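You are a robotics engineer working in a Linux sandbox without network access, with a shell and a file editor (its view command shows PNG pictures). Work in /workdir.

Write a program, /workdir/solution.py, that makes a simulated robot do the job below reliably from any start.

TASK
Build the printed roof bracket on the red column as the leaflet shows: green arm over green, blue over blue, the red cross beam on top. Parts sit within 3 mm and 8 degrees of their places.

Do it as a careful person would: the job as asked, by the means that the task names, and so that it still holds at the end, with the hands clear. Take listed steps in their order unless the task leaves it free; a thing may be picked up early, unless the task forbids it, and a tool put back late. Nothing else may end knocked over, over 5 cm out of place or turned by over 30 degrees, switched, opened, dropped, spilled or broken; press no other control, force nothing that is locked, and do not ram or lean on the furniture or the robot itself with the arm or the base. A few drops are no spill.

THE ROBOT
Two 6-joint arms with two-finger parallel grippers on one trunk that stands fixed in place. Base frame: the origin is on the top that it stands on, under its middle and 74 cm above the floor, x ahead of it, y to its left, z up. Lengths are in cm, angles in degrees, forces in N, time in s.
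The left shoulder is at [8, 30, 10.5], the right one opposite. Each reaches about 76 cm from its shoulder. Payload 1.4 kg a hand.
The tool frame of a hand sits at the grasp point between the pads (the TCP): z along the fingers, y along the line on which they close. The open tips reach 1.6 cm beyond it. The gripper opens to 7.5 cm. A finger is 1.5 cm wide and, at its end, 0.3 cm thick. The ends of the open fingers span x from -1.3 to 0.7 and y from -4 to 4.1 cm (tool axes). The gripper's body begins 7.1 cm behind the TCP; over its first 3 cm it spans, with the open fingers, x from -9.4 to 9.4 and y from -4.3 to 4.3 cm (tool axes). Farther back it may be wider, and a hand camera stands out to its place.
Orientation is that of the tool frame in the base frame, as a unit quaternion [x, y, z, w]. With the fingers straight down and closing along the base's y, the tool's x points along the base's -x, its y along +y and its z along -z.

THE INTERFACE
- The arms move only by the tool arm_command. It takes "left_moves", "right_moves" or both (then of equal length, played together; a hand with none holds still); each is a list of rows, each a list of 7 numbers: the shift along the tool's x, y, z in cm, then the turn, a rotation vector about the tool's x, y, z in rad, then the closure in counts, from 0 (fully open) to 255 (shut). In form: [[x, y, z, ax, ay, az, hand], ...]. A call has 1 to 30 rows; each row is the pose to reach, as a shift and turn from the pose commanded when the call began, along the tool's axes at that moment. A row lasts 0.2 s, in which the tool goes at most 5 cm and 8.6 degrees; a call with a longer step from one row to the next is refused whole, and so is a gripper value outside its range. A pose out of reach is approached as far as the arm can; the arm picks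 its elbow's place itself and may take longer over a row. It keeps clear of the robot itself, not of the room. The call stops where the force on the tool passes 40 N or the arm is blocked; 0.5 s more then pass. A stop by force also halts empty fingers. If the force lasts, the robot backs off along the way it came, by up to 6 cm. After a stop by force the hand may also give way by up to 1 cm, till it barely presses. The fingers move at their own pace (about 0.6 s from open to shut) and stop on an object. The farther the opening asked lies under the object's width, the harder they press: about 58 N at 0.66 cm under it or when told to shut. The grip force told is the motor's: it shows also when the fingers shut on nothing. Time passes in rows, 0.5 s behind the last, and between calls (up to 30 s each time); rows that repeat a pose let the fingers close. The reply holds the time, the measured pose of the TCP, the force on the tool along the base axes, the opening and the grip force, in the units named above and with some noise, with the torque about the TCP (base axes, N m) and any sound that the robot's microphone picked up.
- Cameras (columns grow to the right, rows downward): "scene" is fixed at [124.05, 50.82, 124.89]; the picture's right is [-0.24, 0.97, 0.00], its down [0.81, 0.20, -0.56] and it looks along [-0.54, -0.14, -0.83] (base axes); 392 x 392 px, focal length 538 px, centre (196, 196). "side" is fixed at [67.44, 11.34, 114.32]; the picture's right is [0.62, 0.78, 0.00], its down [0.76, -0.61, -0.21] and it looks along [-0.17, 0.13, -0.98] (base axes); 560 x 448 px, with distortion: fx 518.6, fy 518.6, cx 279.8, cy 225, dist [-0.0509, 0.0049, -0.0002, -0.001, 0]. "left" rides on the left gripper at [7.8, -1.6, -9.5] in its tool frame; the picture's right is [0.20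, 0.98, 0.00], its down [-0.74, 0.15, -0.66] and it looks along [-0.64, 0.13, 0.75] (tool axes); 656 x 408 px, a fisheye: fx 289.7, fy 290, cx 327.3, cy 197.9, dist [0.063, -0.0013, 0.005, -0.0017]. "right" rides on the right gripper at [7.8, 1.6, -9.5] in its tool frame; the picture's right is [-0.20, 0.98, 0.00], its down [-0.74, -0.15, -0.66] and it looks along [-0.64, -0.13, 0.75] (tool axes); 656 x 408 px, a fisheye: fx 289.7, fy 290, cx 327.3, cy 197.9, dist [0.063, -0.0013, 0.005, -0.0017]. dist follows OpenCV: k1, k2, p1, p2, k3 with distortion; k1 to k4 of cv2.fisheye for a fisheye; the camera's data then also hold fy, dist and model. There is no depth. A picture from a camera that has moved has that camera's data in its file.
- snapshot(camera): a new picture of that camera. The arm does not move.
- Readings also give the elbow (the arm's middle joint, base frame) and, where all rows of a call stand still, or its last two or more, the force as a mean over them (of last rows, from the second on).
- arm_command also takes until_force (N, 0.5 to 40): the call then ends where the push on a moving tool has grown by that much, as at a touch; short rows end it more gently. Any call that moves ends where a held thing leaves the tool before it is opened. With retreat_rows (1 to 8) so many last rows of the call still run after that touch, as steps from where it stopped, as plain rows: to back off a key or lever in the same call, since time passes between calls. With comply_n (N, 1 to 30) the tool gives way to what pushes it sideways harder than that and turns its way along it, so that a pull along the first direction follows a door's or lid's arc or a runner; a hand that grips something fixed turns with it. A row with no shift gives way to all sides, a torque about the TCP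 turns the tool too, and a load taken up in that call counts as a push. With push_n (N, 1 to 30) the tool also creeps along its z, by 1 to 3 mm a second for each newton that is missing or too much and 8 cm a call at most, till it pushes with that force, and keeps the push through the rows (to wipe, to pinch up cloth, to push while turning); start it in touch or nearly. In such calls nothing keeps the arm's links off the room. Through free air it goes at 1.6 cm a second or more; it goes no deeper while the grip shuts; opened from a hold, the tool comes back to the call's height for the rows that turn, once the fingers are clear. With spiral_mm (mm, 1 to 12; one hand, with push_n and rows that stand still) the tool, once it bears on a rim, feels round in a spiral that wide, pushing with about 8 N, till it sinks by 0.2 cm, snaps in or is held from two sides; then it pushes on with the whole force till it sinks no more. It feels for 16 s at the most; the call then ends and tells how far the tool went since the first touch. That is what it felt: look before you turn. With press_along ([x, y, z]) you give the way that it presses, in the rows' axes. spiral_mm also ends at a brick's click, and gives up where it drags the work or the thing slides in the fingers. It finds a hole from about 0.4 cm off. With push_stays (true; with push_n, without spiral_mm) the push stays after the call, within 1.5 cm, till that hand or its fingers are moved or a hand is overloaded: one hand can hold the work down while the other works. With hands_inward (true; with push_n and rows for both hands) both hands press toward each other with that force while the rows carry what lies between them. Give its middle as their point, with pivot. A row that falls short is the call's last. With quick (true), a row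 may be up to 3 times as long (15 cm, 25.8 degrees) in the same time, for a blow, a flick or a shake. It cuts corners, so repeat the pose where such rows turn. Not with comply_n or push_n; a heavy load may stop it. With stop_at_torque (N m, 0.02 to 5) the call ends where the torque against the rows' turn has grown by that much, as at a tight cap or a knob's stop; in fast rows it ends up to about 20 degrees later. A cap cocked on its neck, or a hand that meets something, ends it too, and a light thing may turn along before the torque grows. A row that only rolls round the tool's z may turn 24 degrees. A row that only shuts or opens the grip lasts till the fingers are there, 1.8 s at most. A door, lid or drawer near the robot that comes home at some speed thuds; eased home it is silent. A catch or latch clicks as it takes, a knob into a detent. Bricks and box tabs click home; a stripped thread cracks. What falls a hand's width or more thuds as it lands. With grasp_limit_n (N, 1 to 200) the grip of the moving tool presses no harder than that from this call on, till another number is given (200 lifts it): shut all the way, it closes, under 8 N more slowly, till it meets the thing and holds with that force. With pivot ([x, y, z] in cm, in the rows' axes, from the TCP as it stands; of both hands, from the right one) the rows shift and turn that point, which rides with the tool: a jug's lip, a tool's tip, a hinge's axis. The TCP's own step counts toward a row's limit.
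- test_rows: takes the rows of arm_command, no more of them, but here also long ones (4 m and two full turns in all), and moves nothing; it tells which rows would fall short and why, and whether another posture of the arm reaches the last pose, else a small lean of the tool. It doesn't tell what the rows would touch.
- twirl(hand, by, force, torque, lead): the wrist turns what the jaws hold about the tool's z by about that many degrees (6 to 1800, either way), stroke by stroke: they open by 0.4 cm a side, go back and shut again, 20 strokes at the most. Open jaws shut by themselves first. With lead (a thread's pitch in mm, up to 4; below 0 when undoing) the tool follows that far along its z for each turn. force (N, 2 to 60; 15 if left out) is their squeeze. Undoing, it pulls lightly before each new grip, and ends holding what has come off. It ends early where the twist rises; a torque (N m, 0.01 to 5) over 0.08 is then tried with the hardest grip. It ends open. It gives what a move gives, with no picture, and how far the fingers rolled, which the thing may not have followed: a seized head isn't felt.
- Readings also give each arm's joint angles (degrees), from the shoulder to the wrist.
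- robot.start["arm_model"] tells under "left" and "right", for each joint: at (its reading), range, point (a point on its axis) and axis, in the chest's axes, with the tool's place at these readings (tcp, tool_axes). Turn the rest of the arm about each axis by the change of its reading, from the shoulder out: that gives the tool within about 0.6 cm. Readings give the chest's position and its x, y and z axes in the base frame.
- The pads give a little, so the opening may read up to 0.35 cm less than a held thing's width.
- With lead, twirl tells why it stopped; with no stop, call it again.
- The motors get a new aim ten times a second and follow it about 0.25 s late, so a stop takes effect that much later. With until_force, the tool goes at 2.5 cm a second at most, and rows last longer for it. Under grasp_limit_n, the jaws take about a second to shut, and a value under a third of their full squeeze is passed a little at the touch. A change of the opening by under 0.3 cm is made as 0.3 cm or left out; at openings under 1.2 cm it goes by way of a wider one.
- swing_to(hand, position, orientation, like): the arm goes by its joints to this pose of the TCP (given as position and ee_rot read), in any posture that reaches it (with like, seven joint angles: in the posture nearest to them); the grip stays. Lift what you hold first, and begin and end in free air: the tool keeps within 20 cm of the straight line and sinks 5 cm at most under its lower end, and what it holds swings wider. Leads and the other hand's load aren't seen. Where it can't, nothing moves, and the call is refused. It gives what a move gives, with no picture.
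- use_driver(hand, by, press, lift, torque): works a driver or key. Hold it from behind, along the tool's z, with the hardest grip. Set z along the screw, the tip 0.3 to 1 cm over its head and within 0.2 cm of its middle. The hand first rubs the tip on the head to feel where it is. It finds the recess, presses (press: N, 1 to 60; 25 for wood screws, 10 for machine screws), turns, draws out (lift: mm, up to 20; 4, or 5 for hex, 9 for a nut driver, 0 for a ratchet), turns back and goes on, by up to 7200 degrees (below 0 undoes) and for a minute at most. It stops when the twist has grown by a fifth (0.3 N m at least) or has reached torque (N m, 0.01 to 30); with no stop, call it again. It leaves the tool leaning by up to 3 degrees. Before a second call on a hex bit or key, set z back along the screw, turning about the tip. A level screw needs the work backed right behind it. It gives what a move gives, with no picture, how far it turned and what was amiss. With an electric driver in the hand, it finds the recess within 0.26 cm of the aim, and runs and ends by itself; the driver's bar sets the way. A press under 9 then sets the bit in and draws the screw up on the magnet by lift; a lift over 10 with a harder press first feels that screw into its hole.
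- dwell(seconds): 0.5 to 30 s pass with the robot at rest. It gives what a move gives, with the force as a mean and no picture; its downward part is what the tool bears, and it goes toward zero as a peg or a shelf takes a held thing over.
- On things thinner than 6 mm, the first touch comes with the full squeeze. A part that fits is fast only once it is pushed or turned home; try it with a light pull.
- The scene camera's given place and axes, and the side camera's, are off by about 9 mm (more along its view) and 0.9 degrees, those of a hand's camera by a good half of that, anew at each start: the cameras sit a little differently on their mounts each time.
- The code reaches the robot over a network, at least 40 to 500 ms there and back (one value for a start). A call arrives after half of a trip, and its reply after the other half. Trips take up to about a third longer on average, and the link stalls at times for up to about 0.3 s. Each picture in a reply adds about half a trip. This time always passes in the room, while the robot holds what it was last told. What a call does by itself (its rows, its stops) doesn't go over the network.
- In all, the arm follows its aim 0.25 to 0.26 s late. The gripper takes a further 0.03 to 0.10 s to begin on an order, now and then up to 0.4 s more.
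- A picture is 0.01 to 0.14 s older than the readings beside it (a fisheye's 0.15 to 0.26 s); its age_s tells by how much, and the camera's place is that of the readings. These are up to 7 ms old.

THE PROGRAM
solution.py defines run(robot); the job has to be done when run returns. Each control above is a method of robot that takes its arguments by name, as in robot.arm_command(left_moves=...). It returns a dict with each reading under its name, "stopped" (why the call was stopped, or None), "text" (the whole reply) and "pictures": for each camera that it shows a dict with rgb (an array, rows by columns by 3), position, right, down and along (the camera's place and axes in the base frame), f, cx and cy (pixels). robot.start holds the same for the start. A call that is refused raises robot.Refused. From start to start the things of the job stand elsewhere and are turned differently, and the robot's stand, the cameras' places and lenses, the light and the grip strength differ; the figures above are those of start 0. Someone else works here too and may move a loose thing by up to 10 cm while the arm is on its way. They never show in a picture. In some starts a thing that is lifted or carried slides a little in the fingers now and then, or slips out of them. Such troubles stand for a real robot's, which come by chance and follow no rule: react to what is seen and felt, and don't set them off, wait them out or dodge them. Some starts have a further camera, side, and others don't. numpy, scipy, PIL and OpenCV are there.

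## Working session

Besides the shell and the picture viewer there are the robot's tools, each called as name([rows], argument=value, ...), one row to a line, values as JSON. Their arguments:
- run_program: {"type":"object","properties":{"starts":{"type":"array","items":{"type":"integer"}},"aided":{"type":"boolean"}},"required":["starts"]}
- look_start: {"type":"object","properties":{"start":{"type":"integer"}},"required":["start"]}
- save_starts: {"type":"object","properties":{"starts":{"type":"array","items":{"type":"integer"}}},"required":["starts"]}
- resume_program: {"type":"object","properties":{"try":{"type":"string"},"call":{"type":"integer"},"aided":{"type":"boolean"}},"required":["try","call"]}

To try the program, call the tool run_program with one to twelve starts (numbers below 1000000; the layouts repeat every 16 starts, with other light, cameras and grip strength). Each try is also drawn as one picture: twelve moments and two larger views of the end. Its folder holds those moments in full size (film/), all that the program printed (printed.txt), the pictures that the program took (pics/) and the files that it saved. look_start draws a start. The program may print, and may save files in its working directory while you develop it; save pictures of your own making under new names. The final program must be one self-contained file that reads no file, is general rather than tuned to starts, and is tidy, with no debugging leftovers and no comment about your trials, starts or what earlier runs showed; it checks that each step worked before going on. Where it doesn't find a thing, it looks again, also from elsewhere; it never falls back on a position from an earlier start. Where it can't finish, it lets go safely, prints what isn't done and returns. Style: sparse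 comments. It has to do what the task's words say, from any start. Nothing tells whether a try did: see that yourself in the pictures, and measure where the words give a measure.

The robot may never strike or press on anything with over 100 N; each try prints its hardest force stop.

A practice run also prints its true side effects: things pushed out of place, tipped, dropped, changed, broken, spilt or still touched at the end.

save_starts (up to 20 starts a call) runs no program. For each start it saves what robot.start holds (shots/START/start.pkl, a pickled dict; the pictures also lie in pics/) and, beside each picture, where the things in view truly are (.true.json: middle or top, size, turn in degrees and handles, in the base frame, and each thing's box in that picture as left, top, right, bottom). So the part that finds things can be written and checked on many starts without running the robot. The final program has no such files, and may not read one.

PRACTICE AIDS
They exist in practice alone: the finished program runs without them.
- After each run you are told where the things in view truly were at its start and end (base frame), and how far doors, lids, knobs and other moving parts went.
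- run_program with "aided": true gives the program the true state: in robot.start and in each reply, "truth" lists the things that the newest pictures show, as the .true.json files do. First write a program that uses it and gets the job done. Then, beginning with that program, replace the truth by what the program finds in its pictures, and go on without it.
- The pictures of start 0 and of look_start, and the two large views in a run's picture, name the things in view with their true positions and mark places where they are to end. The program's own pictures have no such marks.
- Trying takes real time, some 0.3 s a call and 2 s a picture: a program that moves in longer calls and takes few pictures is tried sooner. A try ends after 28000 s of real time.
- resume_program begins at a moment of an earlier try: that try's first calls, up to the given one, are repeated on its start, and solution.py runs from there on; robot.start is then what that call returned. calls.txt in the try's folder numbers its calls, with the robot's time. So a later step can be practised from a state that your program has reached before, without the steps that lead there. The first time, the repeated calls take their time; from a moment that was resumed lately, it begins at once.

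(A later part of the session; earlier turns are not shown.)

```bash
cd /workdir; ls; wc -l s/*.py; cat s/build.sh; cat s/e_arm.py
```

```text
pics
runs
s
s_014
s_015
s_017
s_023
s_024
s_025
s_026
s_026k
s_027
s_028
s_029
s_030
s_031
s_032
s_034
shots
solution.py
solution_final_032.py
start0
w
   311 s/a_geometry.py
   326 s/b_vision.py
   471 s/c_scene.py
   299 s/d_room.py
    83 s/e_arm.py
   401 s/f_hand.py
   644 s/g_job.py
    82 s/z_dev.py
  2617 total
#!/bin/bash
# build.sh [final] : concatenates the modules into solution.py (with the dev hooks unless "final")
cd /workdir
python - "$@" <<'PY'
import glob,sys
src='\n\n\n'.join(open(f).read().rstrip('\n') for f in sorted(glob.glob('s/[a-y]_*.py')))+'\n'
for extra in sys.argv[1:]:
    if extra!='final': src+='\n\n'+open(extra).read()
if 'final' not in sys.argv: src+=open('s/z_dev.py').read()
compile(src,'solution.py','exec');open('solution.py','w').write(src);print(src.count('\n'),'lines')
PY
# ---------------------------------------------------------------- moving

class Arm:
    """Moves one arm so that its readings follow given postures."""

    def __init__(self, robot, hand):
        self.robot, self.hand, self.closure = robot, hand, 0
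        self.read(robot.start)
        self.lose_track()

    def read(self, reply):
        self.reply, self.q, self.gap = reply, read_joints(reply, self.hand), reply[self.hand + '_finger_gap']

    def lose_track(self):
        self.aim, self.wanted, self.in_step = self.q, self.q, False

    def get_in_step(self):
        """Rows count from the commanded pose, which only an absolute move makes known again."""
        T = links(self.hand, self.aim)[3]
        try:
            self.read(self.robot.swing_to(hand=self.hand, position=T[:3, 3].tolist(),
                                          orientation=Rotation.from_matrix(T[:3, :3]).as_quat().tolist(),
                                          like=list(self.reply[self.hand + '_joint angles'])))
            self.in_step = True
        except self.robot.Refused:
            pass

    def play(self, aims, **options):
        for first in range(0, len(aims), 30):
            chunk = np.array(aims[first:first + 30])
            rows = log(inv(links(self.hand, self.aim)[3]) @ links(self.hand, chunk)[3]).tolist()
            try:
                self.read(self.robot.arm_command(**{self.hand + '_moves': [r + [self.closure] for r in rows]}, **options))
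            except self.robot.Refused as refusal:
                self.lose_track()
                raise Setback(str(refusal))
            self.aim = chunk[-1]
            short = [key for key in self.reply if 'out of reach' in key]
            if self.reply['stopped'] or short:
                self.lose_track()
                raise Setback(self.reply['stopped'] or short[0])

    def paced(self, postures, pace):
        """The path in rows of `pace` cm, shorter ones near its ends."""
        tools = links(self.hand, postures)[3]
        steps = log(inv(tools[:-1]) @ tools[1:])
        lengths = np.maximum(norm(steps[:, :3], axis=1), 27 * norm(steps[:, 3:], axis=1))
        rows = np.r_[0, np.cumsum(lengths / pace + 1e-9)]
        count = int(np.ceil(rows[-1])) + 2
        speed = np.minimum(np.minimum(np.arange(count) + 1, count - np.arange(count)), 2.5)
        at = np.cumsum(speed) / speed.sum() * rows[-1]
        return np.stack([np.interp(at, rows, joint) for joint in postures.T], 1)

    def travel(self, legs):
        aims = np.vstack([self.paced(q, np.clip(1.1 * np.minimum(free[1:], free[:-1]), .7, 3.2)) for q, free in legs])
        aims += np.linspace(1, 0, len(aims))[:, None] * (self.aim - legs[0][0][0])
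        self.wanted = legs[-1][0][-1]
        self.play(list(aims) + [aims[-1]])

    def glide(self, postures, pace, gain=0.):
        """Goes along, making up for `gain` times the error that the last move left."""
        offset = self.aim - self.wanted + gain * (self.wanted - self.q)
        aims = self.paced(postures, pace) + offset
        self.wanted = postures[-1]
        self.play(aims)

    def nudge(self, goal):
        self.wanted = goal
        self.play([self.aim + np.clip(.8 * (goal - self.q), -3 * DEG, 3 * DEG)] * 2)

    def shake(self, postures):
        self.play(postures + self.aim - self.wanted)

    def open(self, gap):
        self.closure = int(np.clip(255 * (1 - gap / 7.5), 0, 255))
        self.play([self.aim])

    def shut(self, force=40):
        self.closure = 255
        self.play([self.aim], grasp_limit_n=force)

    def snapshot(self, camera=None):
        return self.robot.snapshot(camera=camera or self.hand)['pictures'][camera or self.hand]
```

```bash
cd /workdir; cat s/g_job.py
```

```text
# ---------------------------------------------------------------- the job

LAST_PLACE = {p.kind: i for i, p in enumerate(PLACES)}
PROBES = .11 * np.array([[0, 0, 0], [-1, 0, 0], [0, 1, 0], [0, -1, 0], [1, 0, 0]])
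# Sweeps with a stick: the radius of the stroke and the stick's slope, and how far its end passes the middle of the part.
STROKES, OVERHANG = ((1e4, 0), (28, 0), (1e4, 10)), 2.2


def rests_on(i, j):
    return any(s == j or rests_on(s, j) for s in PLACES[i].supports)


def standing(base, i, padding=0.):
    """The solids that may stand on the base by the time this place is filled."""
    height = PLACES[i].pose[2, 3]
    return [s for j, p in enumerate(PLACES) if j < i or (j > i and p.kind == 'block' and p.pose[2, 3] == height)
            for s in solids_of(p.kind, base @ p.pose, padding)]


class Builder(Handler):
    def __init__(self, robot, hand):
        super().__init__(robot, hand)
        self.handled, self.setbacks, self.jams, self.removals = Counter(), Counter(), Counter(), Counter()
        self.lane, self.site, self.regrip, self.left_as_is = None, None, False, set()

    def base(self):
        if not self.scene.of_kind('base'):
            raise Setback('the base has gone from its place')
        return max(self.scene.of_kind('base'), key=lambda p: p.support)

    def built(self):
        return {p.place: p for p in self.scene.parts if p.place is not None}

    def nominal(self, i):
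        return self.base().T @ PLACES[i].pose

    def goal(self, i, which=slice(None)):
        """The place as its supports, or some of them, truly sit."""
        nominal, built, before, after = self.nominal(i), self.built(), [], []
        for s in filter(built.get, PLACES[i].supports[which] + PLACES[i].guides):
            kind, planned = PLACES[s].kind, inv(nominal) @ self.nominal(s)
            anchors = apply(planned, np.array([[0, 0, 1.5]])) if kind == 'block' else box((-2, 2), (-2, 2), [0])
            before.append(anchors)
            after.append(apply(nearest_twin(kind, inv(nominal) @ built[s].T, planned) @ inv(planned), anchors))
        if not before:
            return nominal
        a, b = np.vstack(before), np.vstack(after)
        arms = a - a.mean(0)
        return nominal @ shift(*(b - a).mean(0)) @ turn(Z, np.cross(arms, b - a)[:, 2].sum() / (arms[:, :2] ** 2).sum())

    def next_place(self):
        """The farthest open place of the leaflet's next step."""
        todo = [i for i in range(len(PLACES)) if i not in self.built()]
        step = [i for i in todo if PLACES[i].kind == PLACES[todo[0]].kind and i < todo[0] + 4
                and PLACES[i].pose[2, 3] == PLACES[todo[0]].pose[2, 3]]
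        return max(step, key=lambda i: norm(self.nominal(i)[:2, 3] - FOOT[self.arm.hand][:2]), default=None)

    def picks(self, part, solids=None, skew=0.):
        """The rating and the pose of each grasp of the part where it lies; after setbacks with some chance in it."""
        solids = self.room.solids([part]) if solids is None else solids
        grasps = skewed(part.kind, GRASPS[part.kind][0], skew) if skew else grasps_at(part.kind, part.T)[0]
        score, twin = rate(self.room, part.kind, part.T, grasps, solids, spare=spare_for(skew))
        return score + self.room.random.normal(size=len(score)) * .05 * min(8, self.setbacks[len(self.built())]), twin @ grasps

    def outlook(self, part):
        """What will be in the way when the part's turn comes at the latest."""
        i = LAST_PLACE[part.kind]
        gone = [p for p in self.scene.parts if p.kind != 'base' and (LAST_PLACE[p.kind] <= i or p.place is not None)]
        return self.room.solids(gone) + standing(self.base().T, i, 1.5)

    def suits(self, i, goal, solids):
        """How well each grasp suits this place, with the camera's view of the bracket."""
        kind = PLACES[i].kind
        poses, merits = GRASPS[kind]
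        score, twin = rate(self.room, kind, goal, poses, solids)
        usable = np.flatnonzero(score > NEVER)
        if len(usable):
            bracket = solids_of('base', self.base().T) * 2 + standing(self.base().T, i)
            points = np.vstack([apply(s.T, s.shape.points[::len(s.shape.points) // 20]) for s in bracket])
            seen = self.sights(kind, shift(z=2) @ goal @ twin[usable] @ poses[usable], poses[usable], points)
            score[usable] -= 12 * np.maximum(0, .35 - seen)
        if 'blue' in kind:
            # With its notch below, it shows only by its ends whether it has slid lengthwise.
            ends = apply(inv(poses @ self.scene.mount), box((-1, 1), [0], [2.4]) * (SHAPES[kind][0].high[0] - 1, 1, 1))
            score -= .8 * (self.view.sample(self.view.valid, ends) == 0).any(1)
        return score + merits

    def wanted(self, part):
        """How well each grasp will suit the part's place."""
        i, fixtures = LAST_PLACE[part.kind], self.room.solids([p for p in self.scene.parts if p.kind != 'base'])
        return np.max([self.suits(j, self.nominal(j), fixtures + standing(self.base().T, j))
                       for j in range(i - 3 * (part.kind == 'block'), i + 1)], 0)

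    def righting(self, kind, grasps):
        """How well each grasp allows to let go of the part nearly upright."""
        spots = shift(*FOOT[self.arm.hand][:2]) @ shift(38) @ turn(Z, np.arange(0, 180, 30) * DEG)
        return np.max([rate(self.room, kind, spot @ rest, grasps, [])[0] for spot in spots for rest in tilts(kind, (14, 26))], 0)

    def free_space(self, *without):
        """A map of the distance to all that stands on the table."""
        table = self.scene.table
        free = np.ones(table.room.shape, np.uint8)
        for solid in self.room.solids(without):
            for piece in solid.shape.pieces:
                cv2.fillConvexPoly(free, cv2.convexHull(table.cells(apply(solid.T, piece))), 0)
        return cv2.distanceTransform(free, cv2.DIST_L2, 5) * table.CELL

    def spots(self, part):
        """Free poses on the table, some spacious ones first."""
        table, random, scene = self.scene.table, self.room.random, self.scene
        azimuth, radius, yaw = random.uniform((-1.7, 20, 0), (1.7, 62, 2 * np.pi), (6000, 3)).T
        x, y = FOOT[scene.hand][:2, None] + radius * np.array([np.cos(azimuth), np.sin(azimuth)])
        T = shift(x, y) @ turn(Z, yaw)
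        space = table.lookup(np.minimum(self.free_space(part), table.room - 1.5), apply(T, part.shapes[0].points[::12])).min(1)
        usable = (space > 1.2) & (x > 10)
        if scene.leaflet is not None:
            usable &= (inv(scene.leaflet) @ T)[:, 1, 3] < 0
        here = self.tool() if part is scene.held else part.T
        worth = (.25 * np.minimum(space, 5) - .012 * distance(T, here))[usable]
        order = np.argsort(-worth - random.uniform(0, .5, len(worth)))
        for i in np.r_[order[:60], random.permutation(order[60:])[:200]]:
            if self.lane is None or self.room.gaps(*self.lane, solids_of(part.kind, T[usable][i]))[:, 0].min() > 2.5:
                yield T[usable][i], worth[i]

    def restage(self, part, rest=np.eye(4), skews=(0,), least=0):
        """Lets go of the part, tilted like `rest`, where it offers at least so many good grasps; False if there is no way to."""
        kind, room, rights = part.kind, self.room, rest[2, 2] > .8
        if part is self.scene.held:
            holds, grasps, held, ease, skew = np.zeros(1), None, inv(part.T)[None], .15, 0
        else:
            held, merits = grasps_at(kind, part.T)
            (holds, grasps), skew = max(((self.picks(part, skew=s), s) for s in skews), key=lambda o: (o[0][0] + merits).max())
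            holds, ease = holds + merits, 0
        holds = np.where(((rest @ twins(kind)[:, None] @ held)[..., 2, 2] < -.4).any(0), holds, NEVER)
        if holds.max() == NEVER:
            return False
        poses, merits = grasps_at(kind, rest)
        wanted = self.wanted(part) if rights else self.righting(kind, poses) + merits
        first, second = (np.argsort(-v)[:min(150, np.sum(v > NEVER))] for v in (holds, wanted))
        now, later, options = room.solids([part]), self.outlook(part), []
        for spot, worth in self.spots(part):
            down = rate(room, kind, spot @ rest, held[first], now, ease)[0] + holds[first]
            if down.max() > NEVER:
                up = rate(room, kind, spot if rights else spot @ rest, poses[second], later + now)[0]
                worth += down.max() + (up + wanted[second]).max(initial=-12) - 3 * (np.sum(up > -1) < 4)
                if np.sum(up > -1.1) >= least:
                    options.append((worth, spot @ rest, first[down.argmax()]))
                if sum(option[0] > 0 for option in options) >= 8:
                    break
        if not options:
            return False
        _, T, best = max(options, key=lambda option: option[0])
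        self.handled[part] += 1
        sure = part.upright() if part is not self.scene.held else self.width() > 1
        if part is not self.scene.held:
            self.pick(part, grasps[best], spare_for(skew))
        self.lay(T)
        settled = shift(*part.centre()[:2]) @ turn(Z, heading(part.T))
        if sure and rest[2, 2] > .99:
            self.scene.reset(part, *lying(settled))
            self.look()
        else:
            self.expect(part, settled if rights else part.T)
        return True

    def set_down(self, part):
        """Moves the part, and brings it as near to upright as its grasps allow."""
        if part.kind == 'base':
            return self.move_base()
        angles = (0, 14, 26, 90, 102, 114) + (180,) * (part is self.scene.held)
        return any(self.restage(part, rest) for rest in tilts(part.kind, angles)) or (part is self.scene.held and self.let_go())

    def let_go(self):
        """Lowers the load, as flat as the hand can lean, to a free spot or where it came from, and opens the fingers."""
        scene, part, corners = self.scene, self.scene.held, self.scene.held.shapes[0].corners
        tools = turn(Y, np.arange(-70, 71, 5) * DEG) @ DOWN
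        heights = np.maximum(1.8, -apply(tools @ part.T, corners)[..., 2].min(1))
        spots = [spot for spot, _ in self.spots(part)] + list(self.taken_from @ twins(part.kind))
        for k, spot in itertools.product(np.argsort(heights), spots):
            T = spot @ shift(*-apply(tools[k] @ part.T, corners).mean(0)[:2], heights[k] + .3) @ tools[k]
            q, slack = scene.joints_for(shift(z=np.array([LIFT, 0])) @ T)
            if slack.min() > DEG and self.room.gaps(q, 7.5, self.room.solids(), Load(part.kind, part.T)).min() > .15:
                self.go(q[0])
                self.glide(T, .4)
                self.release((T @ part.T)[2, 3])
                self.rise(LIFT)
                self.expect(part, levelled(part.T))
                return True
        return False

    def buildable(self, T, least):
        """Whether, with the base at this pose, each place can be filled in so many of the grasps that the table allows."""
        room, hand = self.room, np.vstack([self.room.hand_balls, FINGER_BALLS])
        solids = room.solids(self.scene.parts) + solids_of('base', T)
        for i, place in sorted(enumerate(PLACES), key=lambda item: (item[1].kind != 'block', -item[0])):
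            grasps = GRASPS[place.kind][0]
            grasps = grasps[(apply(grasps, hand[:, :3])[..., 2] - hand[:, 3]).min(1) > .3]
            if np.sum(rate(room, place.kind, T @ place.pose, grasps, solids + standing(T, i))[0] > NEVER) < least:
                return False
        return True

    def badly_sited(self):
        """Whether the bare base stands where the arm could not finish the bracket."""
        T = self.base().T
        if self.built() or (self.site is not None and distance(T, self.site) < 1):
            return False
        self.site = T if self.buildable(T, 2) else None
        return self.site is None

    def move_base(self):
        """Lifts the base by its column to the nearest free pose at which all of the bracket is within reach."""
        scene, room, table, base = self.scene, self.room, self.scene.table, self.base()
        if base is scene.held:
            here, holds, grasps = self.tool() @ base.T, np.zeros(1), inv(base.T)[None]
        else:
            here, (holds, grasps) = base.T, self.picks(base)
        x, y, yaw = box(np.arange(-12, 12.1, 1.5), np.arange(-12, 12.1, 1.5), np.arange(-45, 45, 9) * DEG).T
        poses = (shift(x + here[0, 3], y + here[1, 3]) @ turn(Z, heading(here) + yaw))[np.argsort(norm([x, y, 9 * yaw], axis=0))]
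        plate = box(np.linspace(-7, 7, 11), np.linspace(-7, 7, 11), [0])
        free = table.lookup(np.minimum(self.free_space(base), table.room), apply(poses, plate)).min(1) > .9
        for least, T in itertools.product((3, 2, 0) if base is scene.held else (3, 2), poses[free][:400]):
            score = holds + rate(room, 'base', T, grasps, room.solids([base]), .15 * (base is scene.held))[0]
            if score.max() > NEVER and self.buildable(T, least):
                break
        else:
            return False
        if base is not scene.held:
            self.pick(base, grasps[score.argmax()])
        self.lay(T)
        scene.reset(base, *lying(levelled(base.T)))
        self.site = T
        self.inspect(base.centre(), 3)
        return True

    def leeway(self, part, moves, space):
        """How many of these moves the part can make without meeting anything or nearing the table's edge."""
        table, moves = self.scene.table, np.vstack([np.zeros(3), moves])
        spaces = table.lookup(space, apply(part.T, part.shapes[0].points[::4]) + moves[:, None]).min(1)
        edges = table.lookup(table.room, part.centre() + moves)
        return np.cumprod((spaces >= min(1.2, spaces[0])) & (edges >= min(4, edges[0])))[1:].sum()

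    def remoteness(self, part):
        return norm((part.centre() - FOOT[self.arm.hand])[:2])

    def grips(self, part, move=np.zeros(3)):
        """How many good grasps the part offers, loose things aside, once it has moved by `move`."""
        return np.sum(self.picks(Part(part.kind, shift(*move) @ part.T), self.room.solids(self.scene.loose()))[0] > -1.6)

    def sweeps(self, part, stick, grasps, move=np.zeros(3)):
        """Ways to push the part on from `move` with a stick's side: the part's path, the stick's, the grasp and the comfort."""
        scene, room, kind = self.scene, self.room, stick.kind
        solids, space, options = room.solids([part, stick]), self.free_space(part, stick), []
        part = Part(part.kind, shift(*move) @ part.T)
        own = solids_of(part.kind, part.T)
        for angle, side, (radius, slope) in itertools.product(np.arange(0, 360, 7.5) * DEG, (1, -1), STROKES):
            frame, pivot = shift(*part.centre()[:2], .5) @ turn(Z, angle), shift(y=side * radius)
            arc = frame @ pivot @ turn(Z, side * np.arange(-1, 13) / radius) @ inv(pivot)
            path = (arc[2:] - frame)[:, :3, 3]
            leeway = self.leeway(part, path, space)
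< truncated lines 260-336 >
...solids)), .4, .4]).min(1)

        tools, touches, merits = drags(room, part)
        gaps = clearance(scene.joints_for(tools)[0]) if len(tools) else np.zeros(0)
        inward, options = unit((FOOT[scene.hand] - part.centre()) * (1, 1, 0)), []
        for angle in np.array([0, -10, 10, -20, 20]) * DEG:
            way = turn(Z, angle)[:3, :3] @ inward
            behind, aside = -touches @ way, norm(np.cross(touches, way), axis=1)
            worth = merits + np.minimum(behind, 1.3) - aside + .4 * np.minimum(gaps, 1.5) - .5 * abs(angle)
            best = [k for k in np.argsort(-worth) if gaps[k] > 0 and behind[k] > .7 and aside[k] < .7][:80]
            if not best:
                continue
            moves = np.outer(range(1, 6), way)
            q, slack = scene.joints_for(shift(*moves.T)[:, None] @ tools[best])
            clear = (clearance(q.reshape(-1, 6)).reshape(slack.shape) > 0) & (slack > 0)
            steps = np.minimum(np.cumprod(clear, 0).sum(0), self.leeway(part, moves, space))
            options += [(worth[k] + .3 * n * np.cos(angle), tools[k], n * way, q[:n, column])
                        for column, (k, n) in enumerate(zip(best, steps)) if n >= 2]
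        return sorted(options, key=lambda option: -option[0])

    def draw_nearer(self, part):
        options = self.pulls(part, self.room.solids([part]), self.free_space(part))
        if options:
            self.handled[part] += 1
            self.drag(part, *options[0][1:3])
        return bool(options)

    def lanes(self, part):
        """Postures and opening of the ways in which the hand could get at the part, were no loose thing around."""
        scene, fixtures = self.scene, self.room.solids(self.scene.loose())
        score, grasps = self.picks(part, fixtures)
        if score.max() == NEVER:
            return [(option[3], 3.) for option in self.pulls(part, fixtures, np.full(scene.table.room.shape, FAR))[:60:2]]
        return [(scene.joints_for(shift(z=np.array([0, 1.5, 3])) @ part.T @ grasp)[0], span(part.kind, grasp) + SPARE)
                for grasp in grasps[np.argsort(-score)[:min(30, np.sum(score > NEVER))]]]

    def make_way(self, part):
        """Moves a loose part that keeps the hand from this one."""
        others = [p for p in self.scene.loose() if p is not part]
        solids = [s for p in others for s in solids_of(p.kind, p.T)]
        blocked = [(self.room.gaps(*lane, solids)[:, :-2].min(0), lane) for lane in self.lanes(part)]
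        for gaps, self.lane in sorted(blocked, key=lambda b: (b[0] < 1) @ [p.shapes[0].radius + 9 for p in others])[:5]:
            if any(self.handled[others[k]] < 4 and (self.set_down(others[k]) or self.draw_nearer(others[k]))
                   for k in np.argsort(gaps)[:3] if gaps[k] < 1):
                return True
        self.lane = None
        return False

    def improve(self, parts):
        """Applies the gentlest remedy that makes one of the parts easier to take."""
        remedies = (lambda p: self.restage(p, least=self.prospects(p)[1] + 1) if p.upright() else self.set_down(p),
                    self.rake,
                    lambda p: p.kind == 'block' and self.remoteness(p) > 60 and self.draw_nearer(p),
                    lambda p: p.upright() and any(self.restage(p, skews=(-s * DEG, s * DEG)) for s in (9, 17, 25)),
                    self.make_way,
                    self.draw_nearer)
        return any(self.handled[part] < 9 and remedy(part) for remedy in remedies for part in parts)

    def prospects(self, part):
        """How many grasps, and how many good ones, the part will offer when its turn comes."""
        score = self.picks(part, self.outlook(part))[0]
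        return np.sum(score > NEVER), np.sum(score > -1.1)

    def awkward(self, part):
        possible, good = self.prospects(part)
        return not part.upright() or not possible or (self.handled[part] < 3 and good < 3)

    def provide(self):
        """Moves, while there is room for the hand, a part that would be out of reach when its turn comes."""
        return self.improve(sorted(filter(self.awkward, self.scene.loose()), key=self.remoteness))

    def fetch(self, i):
        """Picks up a part for this place, or makes one easier to get."""
        kind = PLACES[i].kind
        wanted, options = self.suits(i, self.goal(i), self.room.solids()), []
        for part in self.scene.loose():
            if part.kind == kind:
                score, grasps = self.picks(part)
                score = score + (wanted if part.T[2, 2] > .8 else NEVER)
                options.append((score.max(), part, grasps[score.argmax()]))
        options.sort(key=lambda option: -option[0])
        score, part, grasp = options[0]
        if score < wanted.max() - 1.8 and not self.handled[part] and self.restage(part):
            return
        if score > NEVER:
            self.pick(part, grasp)
        elif not self.improve([option[1] for option in options]):
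            raise Setback(f'no way to bring a {kind} to its place')

    def unsettle(self):
        """The bracket is about to be touched, and may shift a little."""
        self.checked = False
        for part in self.built().values():
            self.scene.loosen(part, (.06, .06, .01), (.1, .1, .6))
        self.scene.loosen(self.base(), (.02, .02, 0), (0, 0, .1))

    def insert(self, i):
        """Lowers the held part into its place. A blue arm enters the green one's notch, and then draws it into line."""
        place, entry = PLACES[i], slice(-1 if 'blue' in PLACES[i].kind else 0, None)
        aside = shift(*apply(turn(Z, self.arm.q[0]), PROBES)[self.jams[i] % len(PROBES)])
        lift = self.bring(lambda: aside @ self.goal(i, entry), place.depth)
        goal = aside @ self.goal(i, entry)
        self.unsettle()
        self.align(goal, place.depth + .3, .04, 8)
        if 'blue' in place.kind:
            self.lower(goal, place.depth - .7)
            self.scene.loosen(self.built()[place.supports[-1]], (.15, .15, 0), (0, 0, .5))
            goal = aside @ self.goal(i, slice(-1))
            self.align(goal, place.depth - .8, .06, 3)
        self.lower(goal, min(place.depth, .9) - .38, watch=True)
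        self.lower(goal, .08)
        if place.kind != 'block':
            # The stack has some play, and goes along as the part is drawn to the leaflet's measure.
            self.align(shift(z=goal[2, 3] - self.nominal(i)[2, 3]) @ self.nominal(i), .25, .09, 3)
        self.release(goal[2, 3])
        return lift

    def fill(self, i):
        part = self.scene.held
        lift = self.insert(i)
        part.place, part.T = i, nearest_twin(part.kind, part.T, self.nominal(i))
        self.rise(lift)
        self.look(search=False)
        self.doubtful |= not self.shows(part) or bool(self.faults())
        if not self.doubtful:
            self.seat(part)

    def seat(self, part):
        place = PLACES[part.place]
        anchors = [(self.built()[s], PLACES[s].pose) for s in place.supports] or [(self.base(), np.eye(4))]
        play = (.4 if 'green' in part.kind else .1, .1, .02)
        for anchor, T in anchors:
            self.scene.tie(part, anchor, inv(T) @ place.pose, play, (.4, .4, 2))

    def sits_badly(self, part):
        if not all(map(self.built().get, PLACES[part.place].supports)):
            return True
        goal, (x, y, _) = self.goal(part.place), part.shapes[0].high
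        marks = np.array([[x, 0, 1], [-x, 0, 1], [0, y, 1], [0, -y, 1]])
        error = apply(inv(goal) @ nearest_twin(part.kind, part.T, goal), marks) - marks
        return abs(error[:, 2].mean()) > .27 or np.abs(error[:, 2]).max() > .45 or norm(error[:, :2], axis=1).max() > .55

    def faults(self):
        return [part for part in self.built().values() if part not in self.left_as_is and self.sits_badly(part)]

    def audit(self):
        """Measures the bracket anew from several sides."""
        scene, sightings = self.scene, {part: [] for part in self.built().values()}
        for part in sightings:
            scene.loosen(part, (.15, .15, .15), (1.5, 1.5, 1.5))

        def note():
            for part in sightings:
                if self.seen[part][1] >= 15:
                    sightings[part].append(self.shows(part))

        self.inspect(self.base().T[:3, 3] + (0, 0, max((p.T[2, 3] for p in sightings), default=4)), 3, (17, 25), note)
        self.doubtful, self.checked = False, True
        for i, part in sorted(self.built().items(), reverse=True):
            needed = part.kind != 'block' and any(rests_on(j, i) for j in self.built())
            if len(sightings[part]) > 1 and not any(sightings[part]) and not needed:
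                scene.dropped.add(part.kind)
                scene.forget(part)
        for _, part in sorted(self.built().items()):
            if not self.sits_badly(part):
                self.seat(part)

    def take_off(self):
        """Picks up the topmost part that sits badly, or rests on one that does."""
        built, faults = self.built(), self.faults()
        i = max(i for i in built if any(i == p.place or rests_on(i, p.place) for p in faults))
        score, grasps = self.picks(built[i])
        if score.max() == NEVER or self.removals[i] >= 3:
            return self.left_as_is.update(faults)
        self.unsettle()
        self.pick(built[i], grasps[(score + grasps_at(built[i].kind, built[i].T)[1]).argmax()])
        self.removals[i] += 1

    def search(self):
        """Looks over the table, from where it was last seen, for a part that is missing."""
        scene, table, foot = self.scene, self.scene.table, FOOT[self.arm.hand] * (1, 1, 0)
        kind = scene.missing()[0]
        count, hint, tried = len(scene.of_kind(kind)), scene.last_seen.get(kind, foot) * (1, 1, 0), []
        points = grid(hint, 8, 0., 13.).reshape(-1, 3)
        points = points[(table.lookup(table.room, points) > 0) & (norm(points - foot, axis=1) < 78) & (points[:, 0] > -5)]
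        for point in [hint, hint, *points[np.argsort(norm(points - hint, axis=1))]]:
            self.inspect(point, 1, (24, 40))
            blobs = [] if kind == 'base' else sorted(self.silhouette(kind).blobs, key=lambda blob: -blob.area)
            for blob in blobs:
                on_table = table.lookup(table.room, blob.point + box((-2, 2), (-2, 2), [0])).any()
                if (len(scene.of_kind(kind)) <= count and on_table
                        and blob.area > SHAPES[kind][0].radius and all(norm(blob.point - p) > 4 for p in tried)):
                    tried.append(blob.point)
                    self.examine(kind, blob.point)
            if len(scene.of_kind(kind)) > count:
                return
        raise Setback(f'cannot find the {kind}')

    def recover(self, setback):
        scene, held = self.scene, self.scene.held
        self.lane, self.regrip = None, isinstance(setback, Awkward)
        if held and self.slipped():
            print(f'the {held.kind} slipped out of the fingers')
            held.T = self.tool() @ held.T
            scene.forget(held)
            scene.dropped.add(held.kind)
            self.doubtful = bool(self.built())
        elif isinstance(setback, Lost) and setback.part in scene.parts:
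            if scene.fixed(setback.part):
                self.doubtful = True
            else:
                scene.forget(setback.part)
                scene.dropped |= {setback.part.kind} - {'base'}
        elif isinstance(setback, Jammed):
            self.jams[self.next_place()] += 1
            self.regrip = self.jams[self.next_place()] % 2 == 0
        else:
            self.room.failures.append(self.arm.q)
        self.back_off()
        if isinstance(setback, Lost) and scene.missing():
            self.search()

    def advance(self):
        """Does the next thing that is needed; False when the bracket stands."""
        scene = self.scene
        scene.dropped.intersection_update(scene.missing())
        if not scene.held:
            self.lane = None
        if scene.missing() and not (scene.held and 'base' not in scene.missing()):
            self.search()
        elif self.doubtful or (not self.checked and (self.faults() or self.next_place() is None)):
            self.audit()
        elif scene.held:
            i, kind = self.next_place(), scene.held.kind
            ready = PLACES[i].kind == kind and self.width() == WIDTH[kind] and not self.regrip
            if ready and not self.faults() and not self.badly_sited():
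                self.fill(i)
            elif not self.set_down(scene.held):
                raise Setback(f'no place to set the {kind} down')
            self.regrip = False
        elif self.badly_sited():
            if not self.move_base():
                self.site = self.base().T
        elif self.faults():
            self.take_off()
        elif self.next_place() is None:
            return False
        elif not self.provide():
            self.fetch(self.next_place())
        return True

    def build(self):
        self.survey()
        if 'base' not in self.scene.missing():
            self.inspect(self.base().centre(), 3)
        setback = None
        for _ in range(250):
            try:
                if setback:
                    self.recover(setback)
                setback = None
                if not self.advance():
                    return
            except Setback as error:
                print(error)
                setback = error
                self.setbacks[len(self.built())] += 1
                if self.setbacks[len(self.built())] > 24:
                    break
        raise Stuck('too many setbacks')

    def withdraw(self):
        """Sets down what the hand still holds and takes it clear of everything."""
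        for attempt in range(5):
            try:
                self.back_off()
                held = self.scene.held
                if held and self.slipped():
                    self.scene.forget(held)
                elif held and not (self.set_down(held) if attempt < 2 else self.let_go()):
                    continue
                return self.go(tower(self.arm.q[0] / DEG, 0))
            except Setback as error:
                print(error)
        print('the hand could not be taken clear')

    def report(self):
        undone = [place.kind for i, place in enumerate(PLACES) if i not in self.built()]
        askew = [part.kind for part in self.left_as_is if part in self.built().values()]
        if undone:
            print('not built in:', ', '.join(undone))
        if askew:
            print('not seated well:', ', '.join(askew))
        if not undone + askew:
            print('the bracket stands')


def run(robot):
    hand = working_hand(robot)
    if hand is None:
        print('nothing is built: no parts are to be seen')
        return
    builder = Builder(robot, hand)
    try:
        builder.build()
    except (Stuck, Setback, robot.Refused, ValueError, LookupError) as error:
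        print('giving up:', error)
    builder.withdraw()
    builder.report()
```

```bash
cd /workdir; sed -n 245,340p s/g_job.py
```

```text
    def grips(self, part, move=np.zeros(3)):
        """How many good grasps the part offers, loose things aside, once it has moved by `move`."""
        return np.sum(self.picks(Part(part.kind, shift(*move) @ part.T), self.room.solids(self.scene.loose()))[0] > -1.6)

    def sweeps(self, part, stick, grasps, move=np.zeros(3)):
        """Ways to push the part on from `move` with a stick's side: the part's path, the stick's, the grasp and the comfort."""
        scene, room, kind = self.scene, self.room, stick.kind
        solids, space, options = room.solids([part, stick]), self.free_space(part, stick), []
        part = Part(part.kind, shift(*move) @ part.T)
        own = solids_of(part.kind, part.T)
        for angle, side, (radius, slope) in itertools.product(np.arange(0, 360, 7.5) * DEG, (1, -1), STROKES):
            frame, pivot = shift(*part.centre()[:2], .5) @ turn(Z, angle), shift(y=side * radius)
            arc = frame @ pivot @ turn(Z, side * np.arange(-1, 13) / radius) @ inv(pivot)
            path = (arc[2:] - frame)[:, :3, 3]
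            leeway = self.leeway(part, path, space)
            if leeway < 2:
                continue
            behind = WIDTH[kind] / 2 - apply(inv(frame) @ part.T, part.shapes[0].corners)[:, 0].min()
            poses = (arc[:leeway + 2] @ shift(-behind) @ QUARTER[-side] @ shift(OVERHANG) @ turn(Y, slope * DEG)
                     @ shift(-stick.shapes[0].high[0]))
            descent = shift(z=np.array([LIFT, LIFT / 2])) @ poses[0]
            q, slack = scene.joints_for(np.concatenate([descent, poses])[:, None] @ grasps)
            reach = np.cumprod(slack > 2 * DEG, 0).sum(0) + np.minimum(slack.min(0), .2)
            for k in np.argsort(-reach)[:min(4, np.sum(reach > 5.5))]:
                gaps = room.gaps(q[:, k], WIDTH[kind], own + solids, Load(kind, inv(grasps[k])))
                gaps[3:, :len(own)] = FAR
                most = np.cumprod((gaps[:, :-1].min(1) > .7) & (gaps[:, -1] > .3) & (slack[:, k] > 2 * DEG)).sum() - 4
                if most > 1:
                    options.append((path[:most], poses, k, min(slack[:4, k].min() / (10 * DEG), 1) - .05 * slope))
        return options

    def course(self, part, stick, grasps):
        """Where a series of sweeps leaves the part, until it can be taken; empty if there is no such series."""
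        out, still = (part.centre() - FOOT[self.arm.hand]) * (1, 1, 0), np.zeros(3)
        havens = [turn(Z, angle * DEG)[:3, :3] @ unit(out) * r - out for angle in range(-42, 43, 6) for r in (40, 46, 52, 57)]
        havens = np.array([move for move in havens if self.grips(part, move) > 2] or [-out])
        paths, visited = [[still]], []
        while paths and len(visited) < 30:
            path = paths.pop(np.argmin([3 * len(path) + norm(havens - path[-1], axis=1).min() for path in paths]))
            here = path[-1]
            if self.grips(part, here) > 2:
                return list(part.centre() + path)[1:]
            if all(norm(here - move) > 2.5 for move in visited):
                visited.append(here)
                strokes = {tuple(move) for moves, *_ in self.sweeps(part, stick, grasps, here) for move in moves[:0:-4]}
                paths += [path + [here + stroke] for stroke in strokes]
        return []

    def toward(self, part, stick, grasps, target):
        """The sweeps that bring the part much nearer to the target: merit, grasp, the stick's first and last pose, move."""
        options, wanted = [], target - part.centre()
        for path, poses, k, comfort in self.sweeps(part, stick, grasps):
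            misses = norm(path - wanted, axis=1)
            if misses.min() < .6 * norm(wanted):
                options.append((.5 * comfort - misses.min(), k, poses[0], poses[misses.argmin() + 2], path[misses.argmin()]))
        return options

    def rake(self, part):
        """Takes a long part by its end, and sweeps this one to where it can be taken."""
        scene = self.scene
        sticks = [p for p in scene.loose() if p is not part and p.shapes[0].high[0] > 10 and p.upright()]
        for stick in sorted(sticks, key=lambda p: p.kind != 'cross beam') if self.grips(part) < 2 else ():
            (holds, grasps), (poses, merits) = self.picks(stick), GRASPS[stick.kind]
            ends = np.flatnonzero((holds > NEVER) & (poses[:, 0, 3] < -7) & (poses[:, 0, 2] > 0))
            turned, ends = (twins(stick.kind)[:, None] @ poses[ends]).reshape(-1, 4, 4), np.tile(ends, FOLDS[stick.kind])
            course = self.course(part, stick, turned) if len(ends) else []
            if course:
                break
        else:
            return False
        options = self.toward(part, stick, turned, course[0])
        _, best = max((worth + (holds + merits)[ends[k]], ends[k]) for worth, k, *_ in options)
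        self.handled[part] += 1
        self.pick(stick, grasps[best])
        for target in course:
            self.watch_load()
            grasps = twins(stick.kind) @ inv(stick.T)
            options = self.toward(part, stick, grasps, target)
            if not options or scene.missing():
                break
            _, k, *stroke = max(options, key=lambda option: option[0])
            self.sweep(part, grasps[k], *stroke)
            part = min(scene.of_kind(part.kind), key=lambda p: distance(p.T, part.T), default=part)
        self.lane = next(iter(self.lanes(part)), None)
        return True

    def pulls(self, part, solids, space):
        """Ways to draw the part nearer under the fingers: their merit, the tool's pose, the pull and the postures."""
        scene, room = self.scene, self.room

        def clearance(q):
            return (room.gaps(q, 0, solids) - np.r_[np.ones(len(solids)), .4, .4]).min(1)

        tools, touches, merits = drags(room, part)
        gaps = clearance(scene.joints_for(tools)[0]) if len(tools) else np.zeros(0)
        inward, options = unit((FOOT[scene.hand] - part.centre()) * (1, 1, 0)), []
```

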